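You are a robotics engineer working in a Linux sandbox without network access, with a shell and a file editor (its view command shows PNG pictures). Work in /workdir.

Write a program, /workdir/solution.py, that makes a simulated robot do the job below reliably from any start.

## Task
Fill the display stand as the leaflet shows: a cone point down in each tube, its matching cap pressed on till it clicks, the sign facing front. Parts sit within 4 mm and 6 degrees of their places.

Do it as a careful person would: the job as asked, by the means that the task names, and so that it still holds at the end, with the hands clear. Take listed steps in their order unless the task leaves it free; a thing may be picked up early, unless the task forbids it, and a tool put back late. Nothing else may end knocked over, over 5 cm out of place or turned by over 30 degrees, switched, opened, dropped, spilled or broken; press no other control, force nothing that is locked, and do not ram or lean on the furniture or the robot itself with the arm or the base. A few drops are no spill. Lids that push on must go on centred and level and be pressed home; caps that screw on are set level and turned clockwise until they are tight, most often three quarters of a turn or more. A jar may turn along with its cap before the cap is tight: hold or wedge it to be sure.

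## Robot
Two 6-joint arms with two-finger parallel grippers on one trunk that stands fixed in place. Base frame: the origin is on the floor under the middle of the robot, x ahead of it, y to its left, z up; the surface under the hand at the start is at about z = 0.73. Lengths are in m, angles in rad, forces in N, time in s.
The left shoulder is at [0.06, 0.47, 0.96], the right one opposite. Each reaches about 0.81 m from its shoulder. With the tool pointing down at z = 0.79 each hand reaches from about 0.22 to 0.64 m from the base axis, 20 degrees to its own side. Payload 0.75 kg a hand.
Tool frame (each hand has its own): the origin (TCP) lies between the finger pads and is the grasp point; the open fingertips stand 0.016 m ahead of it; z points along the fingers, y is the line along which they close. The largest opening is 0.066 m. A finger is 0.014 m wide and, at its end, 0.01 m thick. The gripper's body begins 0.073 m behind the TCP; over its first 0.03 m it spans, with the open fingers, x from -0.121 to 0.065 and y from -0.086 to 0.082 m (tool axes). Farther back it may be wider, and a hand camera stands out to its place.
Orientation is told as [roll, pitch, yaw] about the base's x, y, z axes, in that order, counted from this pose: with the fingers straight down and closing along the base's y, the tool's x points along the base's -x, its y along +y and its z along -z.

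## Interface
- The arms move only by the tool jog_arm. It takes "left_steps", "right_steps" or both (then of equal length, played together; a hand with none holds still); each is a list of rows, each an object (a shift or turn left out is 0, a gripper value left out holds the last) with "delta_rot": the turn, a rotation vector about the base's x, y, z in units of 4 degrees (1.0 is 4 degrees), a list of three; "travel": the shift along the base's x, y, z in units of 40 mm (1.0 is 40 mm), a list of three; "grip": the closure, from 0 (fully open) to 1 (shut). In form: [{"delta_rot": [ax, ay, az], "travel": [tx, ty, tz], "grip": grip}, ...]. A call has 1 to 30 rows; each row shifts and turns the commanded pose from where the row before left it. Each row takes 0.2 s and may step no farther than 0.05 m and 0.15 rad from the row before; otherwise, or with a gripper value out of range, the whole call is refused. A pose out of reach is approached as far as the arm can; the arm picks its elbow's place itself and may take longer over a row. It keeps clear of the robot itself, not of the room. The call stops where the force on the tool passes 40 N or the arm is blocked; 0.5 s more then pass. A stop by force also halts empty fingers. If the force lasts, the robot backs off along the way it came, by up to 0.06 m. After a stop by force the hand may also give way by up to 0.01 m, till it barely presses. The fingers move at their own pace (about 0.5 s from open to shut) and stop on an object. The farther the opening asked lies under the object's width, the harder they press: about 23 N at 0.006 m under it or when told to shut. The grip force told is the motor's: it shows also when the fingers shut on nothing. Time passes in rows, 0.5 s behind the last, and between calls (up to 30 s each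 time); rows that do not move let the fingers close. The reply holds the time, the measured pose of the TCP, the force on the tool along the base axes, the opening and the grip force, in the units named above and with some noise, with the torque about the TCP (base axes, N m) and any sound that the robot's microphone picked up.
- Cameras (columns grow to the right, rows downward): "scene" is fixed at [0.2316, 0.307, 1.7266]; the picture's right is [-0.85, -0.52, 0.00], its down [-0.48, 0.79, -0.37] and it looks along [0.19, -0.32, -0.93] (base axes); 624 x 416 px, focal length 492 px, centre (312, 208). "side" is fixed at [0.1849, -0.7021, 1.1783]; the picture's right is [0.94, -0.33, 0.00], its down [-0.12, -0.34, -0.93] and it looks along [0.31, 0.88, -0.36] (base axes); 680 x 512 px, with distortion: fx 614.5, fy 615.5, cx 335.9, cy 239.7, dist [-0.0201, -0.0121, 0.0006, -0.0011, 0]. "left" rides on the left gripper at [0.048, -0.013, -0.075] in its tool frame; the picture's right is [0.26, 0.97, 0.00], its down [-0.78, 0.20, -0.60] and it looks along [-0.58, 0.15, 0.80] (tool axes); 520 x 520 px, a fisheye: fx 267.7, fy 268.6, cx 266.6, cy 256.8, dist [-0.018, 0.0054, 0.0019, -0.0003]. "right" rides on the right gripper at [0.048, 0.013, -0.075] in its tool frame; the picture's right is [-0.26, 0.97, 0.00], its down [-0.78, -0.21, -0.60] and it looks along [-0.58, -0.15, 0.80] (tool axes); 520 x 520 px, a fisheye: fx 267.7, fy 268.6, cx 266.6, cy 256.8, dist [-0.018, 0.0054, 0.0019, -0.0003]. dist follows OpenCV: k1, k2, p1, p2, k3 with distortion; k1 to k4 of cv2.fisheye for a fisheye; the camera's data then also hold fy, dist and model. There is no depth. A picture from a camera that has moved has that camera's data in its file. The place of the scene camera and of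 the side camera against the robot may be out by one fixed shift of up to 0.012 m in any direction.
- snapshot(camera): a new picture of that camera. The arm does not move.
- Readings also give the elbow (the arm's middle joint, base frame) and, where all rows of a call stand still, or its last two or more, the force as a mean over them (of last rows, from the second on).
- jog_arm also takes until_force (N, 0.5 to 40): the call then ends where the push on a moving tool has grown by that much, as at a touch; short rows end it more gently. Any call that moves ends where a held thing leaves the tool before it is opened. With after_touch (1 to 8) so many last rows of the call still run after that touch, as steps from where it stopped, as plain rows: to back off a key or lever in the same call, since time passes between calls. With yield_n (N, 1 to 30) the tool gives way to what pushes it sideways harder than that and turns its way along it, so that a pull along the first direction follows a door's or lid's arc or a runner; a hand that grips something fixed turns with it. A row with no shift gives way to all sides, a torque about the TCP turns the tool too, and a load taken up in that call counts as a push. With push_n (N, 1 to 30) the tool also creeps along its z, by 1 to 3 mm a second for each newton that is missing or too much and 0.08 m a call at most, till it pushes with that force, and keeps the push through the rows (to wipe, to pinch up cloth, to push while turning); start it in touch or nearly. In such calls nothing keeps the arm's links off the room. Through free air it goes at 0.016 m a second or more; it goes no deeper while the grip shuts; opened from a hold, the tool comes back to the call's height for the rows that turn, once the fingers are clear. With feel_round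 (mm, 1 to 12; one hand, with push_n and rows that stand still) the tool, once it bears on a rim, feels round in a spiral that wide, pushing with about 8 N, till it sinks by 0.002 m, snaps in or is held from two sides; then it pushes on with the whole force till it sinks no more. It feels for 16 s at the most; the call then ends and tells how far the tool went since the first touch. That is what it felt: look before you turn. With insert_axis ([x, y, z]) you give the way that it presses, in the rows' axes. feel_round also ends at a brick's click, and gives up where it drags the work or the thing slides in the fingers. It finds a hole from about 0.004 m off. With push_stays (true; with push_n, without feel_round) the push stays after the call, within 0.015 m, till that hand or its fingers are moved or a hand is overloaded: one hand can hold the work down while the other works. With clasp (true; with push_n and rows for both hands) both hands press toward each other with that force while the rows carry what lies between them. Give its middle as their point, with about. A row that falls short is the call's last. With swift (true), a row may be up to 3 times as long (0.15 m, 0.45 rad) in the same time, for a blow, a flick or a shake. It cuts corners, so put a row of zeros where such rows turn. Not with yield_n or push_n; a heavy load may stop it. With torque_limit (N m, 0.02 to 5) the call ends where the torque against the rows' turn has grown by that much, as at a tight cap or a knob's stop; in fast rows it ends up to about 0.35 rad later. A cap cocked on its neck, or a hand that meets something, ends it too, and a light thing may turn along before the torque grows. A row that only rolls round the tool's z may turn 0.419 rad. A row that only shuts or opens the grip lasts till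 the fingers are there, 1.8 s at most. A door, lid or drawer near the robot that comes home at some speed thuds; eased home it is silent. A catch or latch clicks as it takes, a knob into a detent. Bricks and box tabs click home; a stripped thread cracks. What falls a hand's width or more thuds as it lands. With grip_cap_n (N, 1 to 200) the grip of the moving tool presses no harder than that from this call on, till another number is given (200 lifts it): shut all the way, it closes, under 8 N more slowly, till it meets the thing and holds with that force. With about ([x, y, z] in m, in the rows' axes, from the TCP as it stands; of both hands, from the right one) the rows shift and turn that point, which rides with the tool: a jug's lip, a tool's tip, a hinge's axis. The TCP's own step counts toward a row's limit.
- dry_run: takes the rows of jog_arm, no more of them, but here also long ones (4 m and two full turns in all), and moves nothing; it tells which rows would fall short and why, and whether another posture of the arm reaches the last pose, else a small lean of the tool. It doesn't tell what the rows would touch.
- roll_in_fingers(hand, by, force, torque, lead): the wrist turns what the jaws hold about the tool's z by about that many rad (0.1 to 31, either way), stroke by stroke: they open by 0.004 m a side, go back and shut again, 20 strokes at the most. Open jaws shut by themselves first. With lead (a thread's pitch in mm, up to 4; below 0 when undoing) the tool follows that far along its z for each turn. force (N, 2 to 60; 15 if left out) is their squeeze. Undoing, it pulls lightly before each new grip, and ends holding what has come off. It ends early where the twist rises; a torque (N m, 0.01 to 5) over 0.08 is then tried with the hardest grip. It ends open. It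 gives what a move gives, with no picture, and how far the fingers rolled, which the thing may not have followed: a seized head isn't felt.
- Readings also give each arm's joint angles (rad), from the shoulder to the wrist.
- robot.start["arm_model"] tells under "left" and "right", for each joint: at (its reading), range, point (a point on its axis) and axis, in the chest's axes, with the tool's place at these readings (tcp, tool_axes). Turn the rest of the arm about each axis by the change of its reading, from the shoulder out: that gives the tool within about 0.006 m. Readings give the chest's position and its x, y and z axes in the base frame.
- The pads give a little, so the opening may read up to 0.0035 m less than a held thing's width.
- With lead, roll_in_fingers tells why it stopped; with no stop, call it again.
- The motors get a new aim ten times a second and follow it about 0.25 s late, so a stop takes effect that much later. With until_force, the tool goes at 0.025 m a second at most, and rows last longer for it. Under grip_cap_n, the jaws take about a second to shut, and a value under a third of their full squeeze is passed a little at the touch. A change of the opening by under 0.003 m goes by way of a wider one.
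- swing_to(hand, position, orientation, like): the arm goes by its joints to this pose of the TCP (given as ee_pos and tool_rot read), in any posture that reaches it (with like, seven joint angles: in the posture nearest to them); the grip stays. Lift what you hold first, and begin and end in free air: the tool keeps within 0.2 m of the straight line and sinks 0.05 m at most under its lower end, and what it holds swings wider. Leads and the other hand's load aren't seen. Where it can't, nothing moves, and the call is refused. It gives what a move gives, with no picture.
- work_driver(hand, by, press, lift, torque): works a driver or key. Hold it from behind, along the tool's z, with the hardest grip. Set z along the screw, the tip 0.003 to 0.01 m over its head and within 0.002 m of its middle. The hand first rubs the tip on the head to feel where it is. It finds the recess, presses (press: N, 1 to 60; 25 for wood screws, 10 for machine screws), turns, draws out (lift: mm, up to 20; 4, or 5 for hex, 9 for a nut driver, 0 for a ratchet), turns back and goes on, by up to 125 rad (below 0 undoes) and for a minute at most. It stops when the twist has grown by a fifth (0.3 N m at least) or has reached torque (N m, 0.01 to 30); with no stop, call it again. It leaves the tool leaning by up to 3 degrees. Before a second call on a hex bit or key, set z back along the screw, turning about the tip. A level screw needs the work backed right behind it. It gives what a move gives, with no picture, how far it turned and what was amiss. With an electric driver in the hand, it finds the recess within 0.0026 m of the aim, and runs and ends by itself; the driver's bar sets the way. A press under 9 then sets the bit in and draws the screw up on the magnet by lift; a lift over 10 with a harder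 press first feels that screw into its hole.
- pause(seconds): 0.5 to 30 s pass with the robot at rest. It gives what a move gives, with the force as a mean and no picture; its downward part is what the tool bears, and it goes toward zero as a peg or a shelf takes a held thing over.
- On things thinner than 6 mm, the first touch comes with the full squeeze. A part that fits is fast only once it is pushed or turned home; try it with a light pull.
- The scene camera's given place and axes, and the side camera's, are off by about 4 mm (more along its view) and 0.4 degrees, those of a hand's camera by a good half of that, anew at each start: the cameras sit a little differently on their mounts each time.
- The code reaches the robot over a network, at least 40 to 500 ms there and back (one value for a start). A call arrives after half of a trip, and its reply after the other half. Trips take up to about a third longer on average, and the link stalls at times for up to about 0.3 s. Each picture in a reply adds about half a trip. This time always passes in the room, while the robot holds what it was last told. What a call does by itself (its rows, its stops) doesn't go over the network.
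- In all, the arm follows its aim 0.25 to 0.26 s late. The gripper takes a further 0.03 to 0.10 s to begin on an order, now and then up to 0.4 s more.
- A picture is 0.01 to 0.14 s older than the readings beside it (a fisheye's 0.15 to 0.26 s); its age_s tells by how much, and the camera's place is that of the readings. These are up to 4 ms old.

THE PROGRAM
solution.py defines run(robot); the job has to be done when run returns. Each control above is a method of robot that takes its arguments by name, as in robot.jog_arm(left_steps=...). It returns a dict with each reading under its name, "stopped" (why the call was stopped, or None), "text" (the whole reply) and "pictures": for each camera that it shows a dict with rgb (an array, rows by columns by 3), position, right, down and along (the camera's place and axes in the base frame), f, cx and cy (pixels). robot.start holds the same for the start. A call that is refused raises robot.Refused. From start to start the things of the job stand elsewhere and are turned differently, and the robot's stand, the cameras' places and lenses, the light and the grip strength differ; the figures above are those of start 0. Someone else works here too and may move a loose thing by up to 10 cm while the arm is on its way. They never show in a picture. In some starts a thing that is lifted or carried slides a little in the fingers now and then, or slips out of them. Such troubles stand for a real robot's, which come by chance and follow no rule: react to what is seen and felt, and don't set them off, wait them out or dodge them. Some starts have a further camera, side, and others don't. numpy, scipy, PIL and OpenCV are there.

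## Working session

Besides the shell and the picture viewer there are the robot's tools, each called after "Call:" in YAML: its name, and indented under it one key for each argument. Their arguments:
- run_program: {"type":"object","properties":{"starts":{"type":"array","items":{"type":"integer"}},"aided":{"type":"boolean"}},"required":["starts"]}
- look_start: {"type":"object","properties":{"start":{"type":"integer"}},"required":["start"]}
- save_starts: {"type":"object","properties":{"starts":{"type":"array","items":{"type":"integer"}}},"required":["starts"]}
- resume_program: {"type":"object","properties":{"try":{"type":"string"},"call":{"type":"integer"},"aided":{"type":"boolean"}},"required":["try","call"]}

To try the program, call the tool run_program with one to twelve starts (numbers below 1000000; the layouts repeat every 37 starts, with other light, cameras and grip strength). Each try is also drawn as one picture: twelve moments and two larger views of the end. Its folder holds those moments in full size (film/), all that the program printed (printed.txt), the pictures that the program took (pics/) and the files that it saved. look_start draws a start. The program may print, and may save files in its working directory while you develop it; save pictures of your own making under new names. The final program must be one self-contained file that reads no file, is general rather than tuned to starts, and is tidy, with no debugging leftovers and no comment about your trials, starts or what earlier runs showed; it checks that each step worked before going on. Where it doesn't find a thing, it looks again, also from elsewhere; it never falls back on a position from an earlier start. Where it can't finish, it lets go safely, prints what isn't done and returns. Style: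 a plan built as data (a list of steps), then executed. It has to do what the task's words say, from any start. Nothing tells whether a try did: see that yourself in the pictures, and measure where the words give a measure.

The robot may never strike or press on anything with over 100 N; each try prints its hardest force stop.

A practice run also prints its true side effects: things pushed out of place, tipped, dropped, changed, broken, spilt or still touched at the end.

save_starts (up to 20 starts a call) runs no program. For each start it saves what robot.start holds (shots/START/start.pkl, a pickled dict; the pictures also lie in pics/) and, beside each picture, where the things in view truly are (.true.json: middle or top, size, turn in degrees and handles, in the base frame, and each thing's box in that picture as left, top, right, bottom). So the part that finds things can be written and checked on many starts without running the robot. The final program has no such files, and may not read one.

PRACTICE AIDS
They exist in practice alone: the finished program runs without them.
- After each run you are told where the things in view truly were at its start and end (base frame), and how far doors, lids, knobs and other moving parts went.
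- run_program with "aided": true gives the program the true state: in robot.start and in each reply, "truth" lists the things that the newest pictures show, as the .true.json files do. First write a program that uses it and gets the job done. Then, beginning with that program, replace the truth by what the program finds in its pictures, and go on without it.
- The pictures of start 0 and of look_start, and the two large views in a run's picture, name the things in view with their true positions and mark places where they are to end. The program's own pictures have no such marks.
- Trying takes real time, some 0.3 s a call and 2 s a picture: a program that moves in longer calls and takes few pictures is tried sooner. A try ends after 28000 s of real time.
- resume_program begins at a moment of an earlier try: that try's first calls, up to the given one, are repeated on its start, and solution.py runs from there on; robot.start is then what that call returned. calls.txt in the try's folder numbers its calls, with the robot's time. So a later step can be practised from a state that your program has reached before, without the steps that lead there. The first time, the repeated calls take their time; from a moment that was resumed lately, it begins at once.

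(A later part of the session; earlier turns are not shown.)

```bash
cd /workdir && ls && wc -l src/*.py && cat devsol.py && cat e1.py
```

```text
__pycache__
calib.pkl
calib2.pkl
dev.py
devsol.py
dump.py
e1.py
exp.py
geomfit.py
mont.py
pics
plot.py
runs
shots
show.py
solution.py
src
src_bak1
start0
t1.py
t10.py
t11.py
t12.py
t13.py
t14.py
t15.py
t16.py
t17.py
t18.py
t19.py
t2.py
t20.py
t21.py
t22.py
t23.py
t24.py
t25.py
t26.py
t27.py
t28.py
t29.py
t3.py
t30.py
t31.py
t32.py
t33.py
t34.py
t35.py
t36.py
t37.py
t38.py
t39.py
t4.py
t40.py
t41.py
t42.py
t43.py
t44.py
t45.py
t5.py
t6.py
t7.py
t8.py
t9.py
truth.py
v
  139 src/a_geom.py
   73 src/b_kin.py
  166 src/c_edges.py
  176 src/d_shapes.py
  323 src/e_world.py
  187 src/f_find.py
  185 src/g_arm.py
  282 src/h_plan.py
  193 src/i_cell.py
  342 src/j_job.py
   45 src/tracer.py
 2111 total
import os; os.environ['OMP_NUM_THREADS']=os.environ['OPENBLAS_NUM_THREADS']='1'
import sys; sys.path.insert(0,'/workdir/src')
import tracer,cv2; cv2.setNumThreads(1)
from j_job import *
def run(robot):
    job=Job(robot); job.survey(); job.calibrate('right'); job.calibrate('left')
    S=job.stand
    ghosts=[]
    import h_plan
    init=Room.__init__
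    def ghost(self,world,but=(),more=np.zeros((0,3))):
        pts=[apply(S.pose()@pose(None,p)@T,sh.skin) for p in STAND.seats for T,sh in ((np.eye(4),TUBE),(CAP_ON_TUBE,CAP))]
        init(self,world,but,np.concatenate([more]+pts)); self.ceiling=TABLE+.165
    Room.__init__=ghost
    for p in job.parts[:-1]: p.lose()
    execute(job,[Step('read',job.read_sign),Step('sign',job.install,(SIGN,0)),Step('park',job.park_both)])
```

```bash
cd /workdir && cat src/a_geom.py src/b_kin.py src/d_shapes.py
```

```text
"""Fill the display stand: tubes, cones, caps and sign, in the leaflet's order."""
import itertools
from dataclasses import dataclass, field
from functools import cached_property, lru_cache

import cv2
import numpy as np
from scipy import ndimage, optimize
from scipy.spatial import ConvexHull
from scipy.spatial.transform import Rotation

# ---------------------------------------------------------------- geometry

UP = np.array([0.0, 0.0, 1.0])
TOOL_DOWN = np.diag([-1.0, 1.0, -1.0])


def unit(v):
    v = np.asarray(v, float)
    return v / np.maximum(np.linalg.norm(v, axis=-1, keepdims=True), 1e-12)


def wrap(a):
    return (a + np.pi) % (2 * np.pi) - np.pi


def rot(v):
    return cv2.Rodrigues(np.asarray(v, float))[0]


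def rotvec(R):
    return Rotation.from_matrix(R).as_rotvec()


def pose(R=None, p=(0, 0, 0)):
    T = np.eye(4)
    if R is not None:
        T[:3, :3] = R
    T[:3, 3] = p
    return T


def flat_pose(x, y, yaw, z):
    return pose(rot([0, 0, yaw]), [x, y, z])


def yaw_of(T):
    return np.arctan2(T[1, 0], T[0, 0])


def inv(T):
    return pose(T[:3, :3].T, -T[:3, :3].T @ T[:3, 3])


def apply(T, P):
    return np.asarray(P, float) @ T[:3, :3].T + T[:3, 3]


def shifted(T, d):
    return pose(T[:3, :3], T[:3, 3] + d)


def nudged(T, v):
    """T shifted by v[:3] and turned about its own origin by v[3:], in the outer axes."""
    return pose(rot(v[3:]) @ T[:3, :3], T[:3, 3] + v[:3])


def gap(A, B):
    """The shift and turn that take A to B."""
    return np.r_[B[:3, 3] - A[:3, 3], rotvec(B[:3, :3] @ A[:3, :3].T)]


def tool_axes(heading, tilt):
    """Fingers pointing along the heading, tilted up from straight down; the jaws close level."""
    return rot([0, 0, heading]) @ rot([0, -tilt, 0]) @ TOOL_DOWN


def nearest_rotation(M):
    U, _, Vt = np.linalg.svd(M)
    return U @ Vt


class Picture:
    """A picture with its lens; T is the camera's pose as the robot tells it."""

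    def __init__(self, data):
        self.rgb = np.ascontiguousarray(data["rgb"])
        self.height, self.width = self.rgb.shape[:2]
        self.focal = np.array([data["f"], data.get("fy", data["f"])], float)
        self.centre = np.array([data["cx"], data["cy"]], float) - 0.5
        self.fisheye = data.get("model") == "fisheye"
        self.dist = np.array(data.get("dist", np.zeros(5)), float)
        axes = np.column_stack([data["right"], data["down"], data["along"]])
        self.T = pose(nearest_rotation(axes), data["position"])

    def _fisheye_radius(self, angle):
        s, k = angle * angle, self.dist
        return angle * (1 + s * (k[0] + s * (k[1] + s * (k[2] + s * k[3]))))

    def _distort(self, xy):
        k1, k2, p1, p2, k3 = self.dist
        x, y = xy[..., 0], xy[..., 1]
        s = np.minimum(x * x + y * y, 1.5)
        g = 1 + s * (k1 + s * (k2 + s * k3))
        return np.stack([x * g + 2 * p1 * x * y + p2 * (s + 2 * x * x),
                         y * g + p1 * (s + 2 * y * y) + 2 * p2 * x * y], -1)

    def pixels(self, P):
        """Pixels of points given in the camera's axes."""
        if self.fisheye:
            r = np.maximum(np.hypot(P[..., 0], P[..., 1]), 1e-9)
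            angle = np.minimum(np.arctan2(r, P[..., 2]), 1.6)
            xy = P[..., :2] * (self._fisheye_radius(angle) / r)[..., None]
        else:
            xy = self._distort(P[..., :2] / np.maximum(P[..., 2:], 1e-3))
        return xy * self.focal + self.centre

    def rays(self, px):
        """Unit rays of pixels, in the camera's axes."""
        xy = (np.asarray(px, float) - self.centre) / self.focal
        if self.fisheye:
            r = np.maximum(np.linalg.norm(xy, axis=-1), 1e-9)
            angle = r.copy()
            for _ in range(5):
                angle = angle + r - self._fisheye_radius(angle)
            return np.concatenate([xy * (np.sin(angle) / r)[..., None], np.cos(angle)[..., None]], -1)
        plain = xy.copy()
        for _ in range(5):
            plain = plain + xy - self._distort(plain)
        return unit(np.concatenate([plain, np.ones_like(plain[..., :1])], -1))

    def project(self, camera, P):
        return self.pixels((np.asarray(P, float) - camera[:3, 3]) @ camera[:3, :3])

    def on_level(self, camera, px, z):
        """Where the rays of pixels meet the level z."""
        d = self.rays(px) @ camera[:3, :3].T
        reach = (z - camera[2, 3]) / np.minimum(d[..., 2], -1e-3)
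        return camera[:3, 3] + d * reach[..., None]
from a_geom import *  # DEV

# -------------------------------------------------------------- kinematics

SIDE = {"left": -1.0, "right": 1.0}
SHOULDER = {"left": np.array([0.06, 0.47, 0.96]), "right": np.array([0.06, -0.47, 0.96])}
UPPER_ARM = np.array([0.06, 0.0, 0.3])
FOREARM = 0.3
HAND_LENGTH = 0.1997
FLANGE_TO_TOOL = np.array([[0.0, 0.0, 1.0], [0.0, 1.0, 0.0], [-1.0, 0.0, 0.0]])
JOINT_AXES = np.eye(3)[[2, 1, 1, 0, 1, 0]]
JOINT_LOW = np.array([-3.05, -1.81, -1.53, -3.05, -1.83, -3.05])
JOINT_HIGH = np.array([3.05, 1.22, 1.53, 3.05, 2.19, 3.05])
LINKS = np.array([[0, 0, 0], UPPER_ARM, [0, 0, 0], [FOREARM, 0, 0], [0, 0, 0], [HAND_LENGTH, 0, 0]])


def joints_from_reading(hand, angles):
    s = SIDE[hand]
    return np.array([s * angles[0], angles[1], angles[3] - np.pi / 2, s * angles[4], angles[5], s * angles[6]])


def chain(hand, q):
    """Each joint's axis and place, and the tool's pose."""
    R, p = np.eye(3), SHOULDER[hand]
    axes, places = [], []
    for axis, angle, link in zip(JOINT_AXES, q, LINKS):
        axes.append(R @ axis)
        places.append(p)
        R = R @ rot(axis * angle)
        p = p + R @ link
    return np.array(axes), np.array(places), pose(R @ FLANGE_TO_TOOL, p)


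def forward(hand, q):
    return chain(hand, q)[2]


def jacobian(hand, q):
    axes, places, T = chain(hand, q)
    return np.vstack([np.cross(axes, T[:3, 3] - places).T, axes.T])


def inverse(hand, T, near=None):
    """Joint angles, elbow up, for a tool pose; None where it is out of reach."""
    w = T[:3, 3] - HAND_LENGTH * T[:3, 2] - SHOULDER[hand]
    upper, far = np.linalg.norm(UPPER_ARM), np.linalg.norm(w)
    cosine = (far ** 2 - upper ** 2 - FOREARM ** 2) / (2 * upper * FOREARM)
    if abs(cosine) > 0.995:
        return None
    bend = np.arccos(cosine)
    rise = np.arctan2(w[2], np.hypot(w[0], w[1])) + np.arctan2(FOREARM * np.sin(bend), upper + FOREARM * cosine)
    crook = np.arctan2(UPPER_ARM[2], UPPER_ARM[0])
    q = [np.arctan2(w[1], w[0]), crook - rise, bend - crook]
    M = (rot([0, 0, q[0]]) @ rot([0, q[1] + q[2], 0])).T @ T[:3, :3] @ FLANGE_TO_TOOL.T
    wrist = np.array([np.arctan2(M[1, 0], -M[2, 0]), np.arccos(np.clip(M[0, 0], -1, 1)), np.arctan2(M[0, 1], M[0, 2])])
    flipped = np.array([wrap(wrist[0] + np.pi), -wrist[1], wrap(wrist[2] + np.pi)])
    if near is not None and np.abs(flipped - near[3:]).sum() < np.abs(wrist - near[3:]).sum():
        wrist = flipped
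    return np.r_[q, wrist]


def weight_torques(hand, q):
    """The torque that the links' weight puts on each joint."""
    axes, places, T = chain(hand, q)
    lumps = [(1, 0.8, 0.27 * places[1] + 0.73 * places[2]),
             (2, 0.74, 0.38 * places[2] + 0.62 * places[4]),
             (4, 0.12, apply(T, [0, 0, -0.15])),
             (5, 0.6, apply(T, [-0.024, 0, -0.09]))]
    torques = np.zeros(6)
    for last, mass, centre in lumps:
        moments = np.cross(centre - places[:last + 1], -9.81 * mass * UP)
        torques[:last + 1] += np.sum(moments * axes[:last + 1], axis=1)
    return torques
from c_edges import *  # DEV

# ------------------------------------------------------------------ shapes
#
# Each shape stands on the origin of its own axes, z up; faint is the contrast at which its edges begin to count.

TABLE = 0.73


def lattice(low, high, z, step):
    """Points that cover a level rectangle."""
    xs, ys = (np.linspace(a, b, int((b - a) / step) + 2) for a, b in zip(low[:2], high[:2]))
    return np.array([(x, y, z) for x in xs for y in ys])


class Block:
    """Boxes with an outline, patches of colour to know them by, and the seats that hold parts."""

    faint = 0.04

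    def __init__(self, boxes, edges, patches, seats=(), symmetry=2):
        self.boxes = np.array(boxes, float)
        self.edges, self.patches, self.symmetry = edges, patches, symmetry
        self.seats = np.array(seats, float)
        self.height = self.boxes[:, 1, 2].max()
        self.skin = np.concatenate([edges[:, 0]] + [lattice(low, high, high[2], 0.012) for low, high in self.boxes])
        self.top_edges = edges[(np.abs(edges[:, 1, 2]) < 0.01) & (edges[:, 0, 2] > 0.01)]

    def outline(self, eye):
        return self.edges[~self.hides(eye, self.edges[:, 0], slack=0.0004, lift=0.002)]

    def hides(self, eye, P, slack=-0.001, lift=0.0):
        sunk = np.any([np.all((P > low + 1e-4) & (P < high - 1e-4), -1) for low, high in self.boxes], 0)
        P = P + lift * sunk[..., None] * UP
        return np.any([behind_box(eye, P, low, high, slack) for low, high in self.boxes], 0)

    def width(self, G):
        """The width between jaws that have the pose G."""
        return float(np.ptp(self.boxes[0], axis=0)[np.argmax(np.abs(G[:3, 1]))])


class Rod:
    """A round part, straight or tapered; rim is -1 where its ends always look brighter than what is behind them."""

    def __init__(self, height, r_foot, r_top, faint, rim=0.0):
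        self.height, self.r_foot, self.r_top, self.faint, self.rim = height, r_foot, r_top, faint, rim
        self.skin = np.concatenate([ring(k * height * UP, r_foot + k * (r_top - r_foot), n=10)[:, 0]
                                    for k in np.linspace(0, 1, int(height / 0.008) + 2)])

    def outline(self, eye):
        top, toward = self.height * UP, np.arctan2(eye[1], eye[0])
        parts = [flanks(eye, 0 * UP, top, self.r_foot, self.r_top, step=self.height / 24 + 0.001)]
        for centre, radius, whole in ((top, self.r_top, eye[2] > self.height), (0 * UP, self.r_foot, eye[2] < 0)):
            if whole:
                parts.append(ring(centre, radius, n=24))
            elif np.hypot(eye[0], eye[1]) > 1.2 * radius:
                parts.append(ring(centre, radius, self.rim, n=10, start=toward - 1.3, sweep=2.6))
        return np.concatenate(parts)

    def hides(self, eye, P):
        return behind_rod(eye, P, 0 * UP, self.height * UP, max(self.r_foot, self.r_top) + 0.001)

    def width(self, G):
        return 2 * float(np.interp(apply(G, PINCH)[2], (0, self.height), (self.r_foot, self.r_top)))


class Leaflet:
    """An A3 sheet that leans back on its easel, facing -y, with the origin under its plan of the stand."""

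    lean, symmetry, height, faint = 0.5, 1, 0.266, 0.04

    def __init__(self):
        corners = self.on_sheet([(-0.064, 0.0105), (0.064, 0.0105), (0.064, 0.117), (-0.064, 0.117)])
        rim = self.on_sheet([(-0.334, 0.297), (-0.334, 0), (0.086, 0), (0.086, 0.297)])
        middle = corners.mean(0)
        panel = [line(a, b, unit((a + b) / 2 - middle)) for a, b in zip(corners, np.roll(corners, 1, 0))]
        self.edges = np.concatenate(panel + [line(a, b, step=0.01) for a, b in zip(rim, rim[1:])])
        self.top_edges = np.concatenate([panel[0][::3], panel[1], panel[2][::3], panel[3]])
        self.dots = self.on_sheet([(u, v) for v in (0.052, 0.095) for u in (-0.039, 0, 0.039)])
        self.patches = [("dark", self.on_sheet([(u, v) for u in np.linspace(-0.056, 0.056, 7) for v in (0.032, 0.074)])),
                        ("paper", self.on_sheet([(u, v) for u in (-0.072, 0.074) for v in (0.032, 0.074)]))]
        self.skin = self.on_sheet(lattice((-0.334, 0), (0.086, 0.297), 0, 0.015)[:, :2])

    def on_sheet(self, uv):
        return np.asarray(uv) @ [[1, 0, 0], [0, np.sin(self.lean), np.cos(self.lean)]] + 0.005 * UP

    def outline(self, eye):
        return self.edges

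    def hides(self, eye, P):
        R = rot([-self.lean, 0, 0])
        return behind_box(eye @ R, P @ R, (-0.334, -0.003, 0), (0.086, 0.003, 0.302), -0.002)


def stand_shape():
    """Three tiers, lowest at the front (-y): a slot for the sign, then two rows of holes."""
    half = 0.075
    profile = [(-0.06, 0), (-0.06, 0.016), (-0.036, 0.016), (-0.036, 0.036),
               (0.012, 0.036), (0.012, 0.056), (0.06, 0.056), (0.06, 0)]
    holes = np.array([(x, y, z) for y, z in ((-0.012, 0.036), (0.036, 0.056)) for x in (-0.046, 0, 0.046)])
    edges = [line((-half, *profile[k]), (half, *profile[k])) for k in (1, 3, 5, 6)]
    edges += [line((x, *a), (x, *b)) for x in (-half, half) for a, b in zip(profile, profile[1:])]
    edges += [ring(hole - 0.0016 * UP, 0.0101, bright=1) for hole in holes]
    boxes = [((-half, y, 0), (half, 0.06, z)) for y, z in profile[1:6:2]]
    between = np.concatenate([holes + [x, 0, 0] for x in (-0.02, 0.02)] + [holes[:3] * [1.4, 0, 0] + [0, -0.048, 0.016]])
    return Block(boxes, np.concatenate(edges), [("green", between)], holes - 0.0278 * UP, symmetry=1)


def rack_shape(half, height, colour, seats, hole=0.0):
    low, high = np.array([-half[0], -half[1], 0]), np.array([half[0], half[1], height])
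    rims = [ring(np.array([x, y, height]), hole, n=12) for x, y, _ in seats if hole]
    return Block([(low, high)], np.concatenate([box_edges(low, high)] + rims),
                 [(colour, lattice(low + 0.007, high - 0.007, height, 0.04))], seats)


def sign_shape():
    low, high = (-0.045, -0.0015, 0), (0.045, 0.0015, 0.042)
    corners = [line((x, low[1], z), (x, high[1], z), step=0.001) for x in (low[0], high[0]) for z in (low[2], high[2])]
    return Block([(low, high)], np.concatenate([box_edges(low, high, step=0.003)] + corners), [])


STAND = stand_shape()
TUBE_RACK = rack_shape((0.072, 0.048), 0.0305, "slate",
                       [(x, y, 0.006) for y in (-0.023, 0.023) for x in (-0.046, 0, 0.046)], hole=0.01)
CONE_RACK = rack_shape((0.0417, 0.0712), 0.034, "brown",
                       [(x, y, 0.008) for y in (-0.045, 0, 0.045) for x in (-0.019, 0.019)])
SIGN_HOLDER = rack_shape((0.055, 0.025), 0.0148, "brown", [(0, 0, 0.006)])
SIGN = sign_shape()
LEAFLET = Leaflet()
TUBE = Rod(0.117, 0.0095, 0.0095, faint=0.015, rim=-1)
CONE = Rod(0.109, 0.0033, 0.0067, faint=0.025)
CAP = Rod(0.015, 0.0118, 0.0118, faint=0.025)
for _n in "STAND TUBE_RACK CONE_RACK SIGN_HOLDER SIGN LEAFLET TUBE CONE CAP".split(): globals()[_n].tag = _n  # DEV
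Block.__reduce__ = Rod.__reduce__ = Leaflet.__reduce__ = lambda self: self.tag  # DEV

# The hand, in the tool's axes. The fingers lie a little off the tool's axis, toward the camera.

FINGER_X = 0.0038
FINGER_END = 0.016
PINCH = np.array([FINGER_X, 0.0, 0.008])
FULL_OPENING = 0.066
CAMERA_MOUNT = {"left": pose(rot([-0.544, -0.4185, 1.264]), [0.0477, -0.0127, -0.0755]),
                "right": pose(rot([-0.448, -0.5825, 1.759]), [0.0477, 0.0127, -0.0755])}
HAND_BALLS = np.array([(0, 0, -0.01, 0.025), (0, 0, -0.05, 0.045), (0, 0.04, -0.11, 0.06), (0, -0.04, -0.11, 0.06),
                       (0.05, 0, -0.09, 0.035), (-0.085, 0, -0.12, 0.05), (0, 0, -0.17, 0.045)])


def frustum(*sections):
    """The corners of rectangles (x0, x1, y0, y1, z)."""
    return np.array([(x, y, z) for x0, x1, y0, y1, z in sections for x in (x0, x1) for y in (y0, y1)])


def hand_hulls(opening):
    """Convex pieces of the hand, the fingers' first."""
    finger = [frustum((-0.0048, 0.0048, 0, 0.002, FINGER_END), (-0.0253, 0.017, 0.0056, 0.027, -0.04)),
              frustum((-0.028, 0.02, 0.005, 0.026, -0.04), (-0.028, 0.025, 0.006, 0.028, -0.05),
                      (-0.028, 0.024, 0.008, 0.032, -0.075))]
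    hulls = [(piece + [FINGER_X, opening / 2, 0]) * [1, s, 1] for piece in finger for s in (1, -1)]
    boxes = [(-0.023, 0.026, -0.085, 0.085, -0.074, -0.107), (-0.042, 0.024, -0.02, 0.02, -0.08, -0.15),
             (0.026, 0.065, -0.026, 0.026, -0.076, -0.1), (-0.121, -0.04, -0.024, 0.024, -0.096, -0.148),
             (-0.035, 0.035, -0.035, 0.035, -0.145, -0.225)]
    return hulls + [frustum((*box[:4], box[4]), (*box[:4], box[5])) for box in boxes]


def finger_outline(eye, opening):
    """The edges of the fingertips that stand out against the table."""
    edges = []
    for s in (1, -1):
        def at(x, y, z):
            return FINGER_X + x, s * (opening / 2 + y), z
        out = np.array([0.0, s, 0.0])
        edges.append(line(at(0.0048, 0.0019, FINGER_END), at(0.0104, 0.0143, -0.012), out, 0.002))
        if s * eye[1] < opening / 2 - 0.003:
            edges.append(line(at(-0.0048, -0.0001, FINGER_END), at(-0.0253, 0.0056, -0.04), -out, 0.0025))
            edges.append(line(at(-0.004, -0.0001, FINGER_END), at(0.004, -0.0001, FINGER_END), -out, 0.0015))
    return np.concatenate(edges)
```

```bash
cd /workdir && cat src/c_edges.py src/e_world.py
```

```text
from b_kin import *  # DEV

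# ------------------------------------------------- fitting outlines to pictures
#
# An outline is an array of samples, each three vectors in a body's own axes: a point on an edge,
# the edge's direction and the way to its brighter side (zero where either side may be brighter).


def samples(points, along, bright=0.0):
    points = np.asarray(points, float)
    return np.stack([points, np.broadcast_to(along, points.shape), np.broadcast_to(bright, points.shape)], 1)


def line(a, b, bright=0.0, step=0.004):
    a, b = np.asarray(a, float), np.asarray(b, float)
    n = max(2, int(np.linalg.norm(b - a) / step))
    return samples(a + np.outer((np.arange(n) + 0.5) / n, b - a), unit(b - a), bright)


def ring(centre, radius, bright=0.0, n=20, start=0.0, sweep=2 * np.pi):
    """A level circle or arc; bright is +1 where the outside is the brighter, -1 where the inside is."""
    a = start + sweep * (np.arange(n) + 0.5) / n
    out = np.column_stack([np.cos(a), np.sin(a), np.zeros(n)])
    return samples(centre + radius * out, np.cross(UP, out), bright * out)


def flanks(eye, foot, top, r_foot, r_top, bright=0.0, step=0.004):
    """The two contour lines of a round rod, as seen from the eye."""
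    foot, top = np.asarray(foot, float), np.asarray(top, float)
    axis = unit(top - foot)
    across = (eye - foot) - axis * ((eye - foot) @ axis)
    radius_at_eye = r_foot + (r_top - r_foot) * ((eye - foot) @ axis) / np.linalg.norm(top - foot)
    cosine = radius_at_eye / max(np.linalg.norm(across), 1e-9)
    if abs(cosine) > 0.9:
        return np.zeros((0, 3, 3))
    outs = [cosine * unit(across) + s * np.sqrt(1 - cosine ** 2) * np.cross(axis, unit(across)) for s in (1, -1)]
    return np.concatenate([line(foot + r_foot * o, top + r_top * o, bright * o, step) for o in outs])


def box_edges(low, high, step=0.004, floor=True):
    """The top, upright and (with floor) bottom edges of a box."""
    corners = [(low[0], low[1]), (high[0], low[1]), (high[0], high[1]), (low[0], high[1])]
    parts = []
    for a, b in zip(corners, corners[1:] + corners[:1]):
        parts += [line((*a, high[2]), (*b, high[2]), step=step), line((*a, low[2]), (*a, high[2]), step=step)]
        if floor:
            parts.append(line((*a, low[2]), (*b, low[2]), step=2 * step))
    return np.concatenate(parts)


def moved(T, outline):
    out = outline @ T[:3, :3].T
    out[:, 0] += T[:3, 3]
    return out


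def behind_box(eye, P, low, high, slack=0.0004):
    """Which points the box hides from the eye."""
    d = P - eye
    d = np.where(np.abs(d) < 1e-9, 1e-9, d)
    a, b = (np.asarray(low) + slack - eye) / d, (np.asarray(high) - slack - eye) / d
    enter, leave = np.minimum(a, b).max(-1), np.maximum(a, b).min(-1)
    return (enter < leave) & (enter < 1) & (leave > 0)


def behind_rod(eye, P, foot, top, radius):
    """Which points a round rod with flat ends hides from the eye."""
    length = np.linalg.norm(top - foot)
    axis = (top - foot) / length
    d, e = P - eye, eye - foot
    dz, ez = d @ axis, e @ axis
    dz = np.where(np.abs(dz) < 1e-9, 1e-9, dz)
    dr, er = d - dz[..., None] * axis, e - ez * axis
    a = np.maximum(np.sum(dr * dr, -1), 1e-12)
    middle = -(dr @ er) / a
    square = middle ** 2 - (er @ er - radius ** 2) / a
    half = np.sqrt(np.maximum(square, 0))
    enter = np.maximum(middle - half, np.minimum(-ez / dz, (length - ez) / dz))
    leave = np.minimum(middle + half, np.maximum(-ez / dz, (length - ez) / dz))
    return (square > 0) & (enter < leave) & (enter < 1) & (leave > 0)


def read_at(image, px):
    """The image's values at pixels, interpolated."""
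    flat = np.asarray(px, np.float32).reshape(-1, 2)
    rows = -(-len(flat) // 1024)
    grid = np.zeros((max(rows, 1) * 1024, 2), np.float32)
    grid[:len(flat)] = flat
    values = cv2.remap(image, grid.reshape(-1, 1024, 2), None, cv2.INTER_LINEAR, borderMode=cv2.BORDER_REPLICATE)
    return values.reshape((-1,) + image.shape[2:])[:len(flat)].reshape(np.shape(px)[:-1] + image.shape[2:])


def in_frame(picture, px, margin=4):
    inside = np.all((px > margin) & (px < np.array([picture.width, picture.height]) - 1 - margin), -1)
    if picture.fisheye:
        inside &= np.linalg.norm(px - picture.centre, axis=-1) < 272 - margin
    return inside


def edge_profiles(picture, outline, reach, faint=0.04):
    """For an outline in the camera's axes: pixels, normals, offsets and how edge-like the picture is at each."""
    px = picture.pixels(outline[:, 0])
    along = unit(picture.pixels(outline[:, 0] + 1e-4 * outline[:, 1]) - px)
    normal = along[:, ::-1] * [1, -1]
    polarity = np.sign(np.sum((picture.pixels(outline[:, 0] + 1e-4 * outline[:, 2]) - px) * normal, 1))
    offsets = np.arange(-reach - 2, reach + 2.01, 0.5)
    grid = (px[:, None, None] + offsets[None, :, None, None] * normal[:, None, None]
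            + np.array([-1.3, 0, 1.3])[None, None, :, None] * along[:, None, None])
    values = read_at(picture.rgb.astype(np.float32), grid).mean(2)
    slope = 2 * ndimage.gaussian_filter1d(values, 1.3, axis=1, order=1, mode="nearest")
    steep = np.linalg.norm(slope, axis=2) / np.sqrt(3)
    steep *= (polarity[:, None] == 0) | (slope.sum(2) * polarity[:, None] > 0)
    level = ndimage.uniform_filter1d(values.mean(2), 9, axis=1) + 25
    contrast = steep / level / faint
    return px, normal, offsets, steep, contrast ** 2 / (1 + contrast ** 2)


def edge_candidates(offsets, steep, strength):
    """The subpixel offset of each profile's peaks, and their strengths (zero off the peaks)."""
    before, at, after = steep[:, :-2], steep[:, 1:-1], steep[:, 2:]
    peak = (at > before) & (at >= after)
    fine = np.clip(0.25 * (before - after) / np.minimum(before - 2 * at + after, -1e-9), -0.3, 0.3)
    weight = strength[:, 1:-1] * peak
    best = np.argsort(-weight, axis=1)[:, :5]
    return np.take_along_axis(offsets[1:-1] + fine, best, 1), np.take_along_axis(weight, best, 1)


@dataclass
class Fit:
    x: np.ndarray
    cov: np.ndarray
    hits: np.ndarray
    outline: np.ndarray

    @property  # DEV
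    def share(self):  # DEV
        return float(self.hits.mean()) if len(self.hits) else 0.0  # DEV


def fit_outline(picture, select, x, prior_cov, reaches=(6, 2.5), faint=0.04, sample_noise=1.0):
    """Adjust x, whose prior is zero with this covariance, till an outline lies on the picture's edges.

    select(x) settles which samples are in view and returns a function from x to them, in the camera's axes.
    """
    prior = np.linalg.inv(prior_cov)
    x, info, hits = np.array(x, float), prior, np.zeros(0)
    for reach in reaches:
        place = select(x)
        outline = place(x)
        if len(outline) < 4:
            return Fit(0 * x, prior_cov, np.zeros(0, bool), outline)
        px, normal, *profiles = edge_profiles(picture, outline, reach, faint)
        found, strength = edge_candidates(*profiles)
        J = np.column_stack([np.sum((picture.pixels(place(x + 1e-5 * e)[:, 0]) - px) * normal, 1) / 1e-5
                             for e in np.eye(len(x))])
        step = np.zeros(len(x))
        for spread in np.geomspace(0.6 * reach, max(0.6, 0.15 * reach), 7):
            weight = strength * np.exp(-0.5 * ((found - (J @ step)[:, None]) / spread) ** 2)
            total = weight.sum(1)
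            aim = (weight * found).sum(1) / np.maximum(total, 1e-9)
            trust = total / (total + 0.25) / max(sample_noise, spread) ** 2
            info = prior + (J.T * trust) @ J
            step = np.linalg.solve(info, (J.T * trust) @ aim - prior @ x)
        hits = ((np.abs(found - (J @ step)[:, None]) < 1.0) * strength).max(1) > 0.3
        x = x + step
    return Fit(x, np.linalg.inv(info), hits, place(x))
from d_shapes import *  # DEV

# ------------------------------------------------------ what is known of the room
#
# One Gaussian state holds the errors of both arms' readings and of every body's place.
# Each outline that is fitted to a picture narrows it.


class Body:
    """A thing whose pose is told in its parent's axes (None: the room's). It has no place till it is put."""

    def __init__(self, world, name, shape, colour=None):
        self.world, self.name, self.shape, self.colour = world, name, shape, colour
        self.slot = world.allot(np.ones(6))
        self.parent = self.local = self.pivot = None
        self.last_seen, self.not_at = None, []
        world.things.append(self)

    def put(self, parent, local, doubt, pivot=(0, 0, 0)):
        """Give the body a place, in doubt by shifts along its own axes and turns about the pivot."""
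        self.parent, self.local, self.pivot = parent, local, np.array(pivot, float)
        self.world.reset(self.slot, np.maximum(doubt, 1e-5))

    def lose(self):
        if self.known:
            self.last_seen = self.pose()
        self.parent = self.local = None

    @property
    def known(self):
        return self.local is not None and (not isinstance(self.parent, Body) or self.parent.known)

    def local_pose(self, x=None):
        error = (self.world.x if x is None else x)[self.slot]
        R = rot(error[3:])
        return self.local @ pose(R, error[:3] + self.pivot - R @ self.pivot)

    def pose(self, x=None):
        return self.local_pose(x) if self.parent is None else self.parent.pose(x) @ self.local_pose(x)

    def slots(self):
        return self.slot if self.parent is None else np.r_[self.slot, self.parent.slots()]

    @property
    def foot(self):
        return self.pose()[:3, 3]

    @property
    def top(self):
        return apply(self.pose(), self.shape.height * UP)


class Hand:
    """Where a tool and its camera truly are, given the joints' readings."""

    def __init__(self, world, side):
        self.world, self.side = world, side
        self.offsets = world.allot([0.012, 0.015, 0.015, 0.05, 0.05, 0.05])
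        self.sag = world.allot([0.002] * 4)
        self.base = world.allot([0.002, 0.002, 0.003, 0.008, 0.008, 0.001])
        self.mount = world.allot([0.002] * 3 + [0.003] * 3)
        self.stray_doubt = np.array([0.0006] * 3 + [0.002] * 3)
        self.stray = world.allot(self.stray_doubt)
        self.q, self.torques, self.opening, self.seen_at = np.zeros(6), np.zeros(6), FULL_OPENING, np.eye(4)

    def read(self, q):
        self.q, self.torques = q, weight_torques(self.side, q)

    def pose(self, x=None, q=None):
        x = self.world.x if x is None else x
        q, torques = (self.q, self.torques) if q is None else (q, weight_torques(self.side, q))
        q = q + x[self.offsets]
        q[1:5] += x[self.sag] * torques[1:5]
        T = shifted(forward(self.side, q), -SHOULDER[self.side])
        T = shifted(pose(rot(x[self.base][3:]), x[self.base][:3]) @ T, SHOULDER[self.side])
        return nudged(T, x[self.stray])

    def slots(self):
        return np.r_[self.offsets, self.sag, self.base, self.stray]

    def balls(self):
        """The centres and radii of balls that roughly cover the arm."""
        places = chain(self.side, self.q)[1]
        links = np.concatenate([np.linspace(places[1], places[2], 9), np.linspace(places[2], places[4], 9)])
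        return np.r_[links, apply(self.pose(), HAND_BALLS[:, :3])], np.r_[[0.045] * 18, HAND_BALLS[:, 3]]

    def lens(self, x=None):
        return nudged(CAMERA_MOUNT[self.side], (self.world.x if x is None else x)[self.mount])

    def joints_for(self, T, near=None):
        """The readings at which the tool truly has this pose; None where it is out of reach."""
        q = inverse(self.side, T, near)
        for _ in range(3):
            if q is not None:
                q = inverse(self.side, T @ inv(self.pose(q=q)) @ forward(self.side, q), near)
        return q

    def wander(self):
        """What the model leaves unexplained holds only near the pose at which it was seen."""
        T = forward(self.side, self.q)
        way = gap(self.seen_at, T)
        kept = 0.97 * np.exp(-np.linalg.norm(way[:3]) / 0.15 - np.linalg.norm(way[3:]) / 0.8)
        self.world.fade(self.stray, kept, self.stray_doubt)
        self.seen_at = T


class View:
    """A picture from a camera that is fixed in the room, whose place is in doubt by the state's slot."""

    is_fixed = True

    def __init__(self, world, picture, slot):
        self.world, self.picture, self.slot = world, picture, slot
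        self.mask = np.zeros((picture.height, picture.width), np.uint8)
        self.mask_arms(world.hands.values())

    def camera(self, x=None):
        return nudged(self.picture.T, (self.world.x if x is None else x)[self.slot])

    def slots(self):
        return self.slot

    def mask_arms(self, hands):
        back = inv(self.camera())
        for hand in hands:
            centres, radii = hand.balls()
            centres = apply(back, centres)
            for centre, radius, px in zip(centres, radii, self.picture.pixels(centres)):
                if centre[2] > 0.02:
                    size = self.picture.focal[0] * radius / np.linalg.norm(centre)
                    cv2.circle(self.mask, (int(px[0]), int(px[1])), int(size) + 2, 1, -1)

    def clear(self, P):
        """Which points of the room are in the picture and not behind the robot."""
        px = self.picture.project(self.camera(), P)
        return in_frame(self.picture, px) & (read_at(self.mask, px) == 0)

    @cached_property
    def tones(self):
        """The logarithms of the picture's colours, counted from the grey of the table."""
        tones = np.log(cv2.GaussianBlur(self.picture.rgb.astype(np.float32), (0, 0), 0.6) + 4)
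        table = lattice((0.22, -0.4), (0.7, 0.5), TABLE, 0.01)
        table = table[self.clear(table)]
        if len(table) < 50:
            return tones - np.median(tones)
        found = read_at(tones, self.picture.project(self.camera(), table))
        light = found.mean(1)
        return tones - np.median(found[light >= np.percentile(light, 40)], 0)

    def tones_at(self, P):
        return read_at(self.tones, self.picture.project(self.camera(), P))


class HandView(View):
    """A picture from a hand's camera."""

    is_fixed = False

    def __init__(self, hand, picture):
        self.world, self.hand, self.picture = hand.world, hand, picture
        self.mask = np.zeros((picture.height, picture.width), np.uint8)
        for hull in hand_hulls(hand.opening)[:4]:
            between = np.linspace(0, 1, 5)[:, None, None, None]
            cloud = (hull[:, None] * between + hull[None] * (1 - between)).reshape(-1, 3)
            cv2.fillConvexPoly(self.mask, cv2.convexHull(picture.project(hand.lens(), cloud).astype(np.int32)), 1)
        self.mask[465:] = 1
        self.mask = cv2.dilate(self.mask, np.ones((5, 5)))
        self.mask_arms(other for other in self.world.hands.values() if other is not hand)

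    def camera(self, x=None):
        return self.hand.pose(x) @ self.hand.lens(x)

    def slots(self):
        return np.r_[self.hand.slots(), self.hand.mount]


@dataclass
class Sighting:
    """A fitted outline, and the state that would follow from it."""
    x: np.ndarray
    P: np.ndarray
    hits: np.ndarray
    points: np.ndarray
    surprise: float
    outline: np.ndarray  # DEV

    @property
    def share(self):
        return float(self.hits.mean()) if len(self.hits) else 0.0

    @property
    def score(self):
        return len(self.hits) * (self.share - 0.6)

    @property
    def quality(self):
        """The share of the outline that was found, with the foot counting for half."""
        foot = self.hits[self.points[:, 2] < 0.002]
        return (self.share + foot.mean()) / 2 if len(foot) > 3 else self.share


class World:
    def __init__(self):
        self.x, self.P = np.zeros(0), np.zeros((0, 0))
        self.things = []
        self.hands = {side: Hand(self, side) for side in SIDE}

    @property
    def bodies(self):
        return [body for body in self.things if body.known]

    def allot(self, doubt):
        slot = len(self.x) + np.arange(len(doubt))
        self.x, self.P = np.pad(self.x, (0, len(doubt))), np.pad(self.P, (0, len(doubt)))
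        self.reset(slot, doubt)
        return slot

    def fade(self, slot, kept, doubt):
        self.x[slot] *= kept
        self.P[slot] *= kept
        self.P[:, slot] *= kept
        self.P[slot, slot] += (1 - kept ** 2) * np.square(doubt)

    def reset(self, slot, doubt):
        self.fade(slot, 0.0, doubt)

    def loosen(self, body, doubt):
        self.P[body.slot, body.slot] += np.square(doubt)

    def accept(self, sighting):
        self.x, self.P = sighting.x, sighting.P

    def hidden(self, eye, P, but=()):
        """Which points lie behind a body."""
        out = np.zeros(P.shape[:-1], bool)
        for body in self.bodies:
            if body not in but:
                back = inv(body.pose())
                out |= body.shape.hides(apply(back, eye), apply(back, P))
        return out

    def linearise(self, relation, slots):
        """The covariance of a pose that depends on the state, and the state's best answer to a change in it."""
        slots, T = np.unique(slots), relation(self.x)
        H = np.zeros((6, len(self.x)))
        for k in slots:
            x = self.x.copy()
            x[k] += 1e-6
            moved_T = relation(x)
            turn = moved_T[:3, :3] @ T[:3, :3].T
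            H[:, k] = np.r_[moved_T[:3, 3] - T[:3, 3], turn[2, 1], turn[0, 2], turn[1, 0]] / 1e-6
        cov = H @ self.P @ H.T + 1e-11 * np.eye(6)
        return cov, np.linalg.solve(cov, H @ self.P).T

    def pin(self, view, body, doubt):
        """Tie a body's place on the table to where a view shows it, so that it shares the camera's error."""
        camera = view.camera()
        cov, gain = self.linearise(lambda x: camera @ inv(view.camera(x)) @ body.pose(x), np.r_[view.slots(), body.slot])
        info = np.diag(np.array([1 / doubt[0], 1 / doubt[0], 0, 0, 0, 1 / doubt[1]]) ** 2)
        self.P -= gain @ (cov - np.linalg.inv(np.linalg.inv(cov) + info)) @ gain.T

    def fit(self, picture, relation, slots, outline_at, faint, sample_noise=1.0):
        """Fit an outline, whose pose in the camera's axes is relation(state)."""
        cov, gain = self.linearise(relation, slots)

        def select(y):
            outline = outline_at(self.x + gain @ y)
            return lambda z: moved(relation(self.x + gain @ z), outline)

        fits = [fit_outline(picture, select, y, cov, (5, 2.5), faint, sample_noise)
                for y in first_guesses(picture, select, cov, faint)]
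        best = max(fits, key=lambda f: f.hits.sum() - 0.5 * f.x @ np.linalg.solve(cov, f.x))
        x, P = self.x + gain @ best.x, self.P - gain @ (cov - best.cov) @ gain.T
        surprise = float(np.sqrt(best.x @ np.linalg.solve(cov, best.x)))
        return Sighting(x, P, best.hits, apply(inv(relation(x)), best.outline[:, 0]), surprise, best.outline)  # DEV
        return Sighting(x, P, best.hits, apply(inv(relation(x)), best.outline[:, 0]), surprise)

    def sight(self, view, body):
        """Fit a body's outline to a view. Cones show through the tubes, and tubes round the cones."""
        through = [b for b in self.things if {b.shape, body.shape} == {TUBE, CONE}]

        def outline_at(x):
            T, camera = body.pose(x), view.camera(x)
            outline = body.shape.outline(apply(inv(T), camera[:3, 3]))
            P = apply(view.camera() @ inv(camera) @ T, outline[:, 0])
            hidden = self.hidden(camera[:3, 3], apply(T, outline[:, 0]), but=(body, *through))
            return outline[view.clear(P) & ~hidden]

        return self.fit(view.picture, lambda x: inv(view.camera(x)) @ body.pose(x),
                        np.r_[view.slots(), body.slots()], outline_at, body.shape.faint)

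    def sight_fingers(self, view):
        hand = view.hand
        outline = finger_outline(hand.lens()[:3, 3], hand.opening)
        return self.fit(view.picture, lambda x: inv(hand.lens(x)), hand.mount, lambda x: outline, 0.1, 0.7)


def first_guesses(picture, select, cov, faint, count=3):
    """Where the doubt spans many pixels, search it on a grid and return the likeliest starts for a fit."""
    place = select(np.zeros(6))
    outline = place(np.zeros(6))
    if len(outline) < 4:
        return [np.zeros(6)]
    thin = slice(None, None, 1 + len(outline) // 120)
    px = picture.pixels(outline[thin, 0])
    normal = unit(picture.pixels(outline[thin, 0] + 1e-4 * outline[thin, 1]) - px)[:, ::-1] * [1, -1]
    root = np.linalg.cholesky(cov)
    J = np.stack([(picture.pixels(place(1e-3 * c)[thin, 0]) - px) / 1e-3 for c in root.T], -1)
    _, spans, ways = np.linalg.svd(np.einsum("ni,nik->nk", normal, J) / np.sqrt(len(px)), full_matrices=False)
    wide = int(min(np.sum(spans > 1.2), 3))
    if wide == 0:
        return [np.zeros(6)]
    step = max(1.5, (np.prod(7 * spans[:wide]) / 20000) ** (1 / wide))
    axes = [np.arange(-int(3.5 * s / step), int(3.5 * s / step) + 1) * step / s for s in spans[:wide]]
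    grid = np.stack(np.meshgrid(*axes, indexing="ij"), -1)
    soft = cv2.GaussianBlur(np.log(picture.rgb.astype(np.float32) + 25), (0, 0), 0.6 * step + 0.4)
    at = px + np.einsum("nik,...k->...ni", J @ ways[:wide].T, grid)
    across = step * normal
    contrast = np.square(read_at(soft, at + across) - read_at(soft, at - across)).mean(-1) / (4 * faint) ** 2
    score = 0.4 * (contrast / (1 + contrast)).sum(-1) - 0.5 * np.square(grid).sum(-1)
    peaks = np.argwhere(score == ndimage.maximum_filter(score, 3))
    peaks = peaks[np.argsort(-score[tuple(peaks.T)])[:count]]
    return [root @ ways[:wide].T @ grid[tuple(k)] for k in peaks]
```

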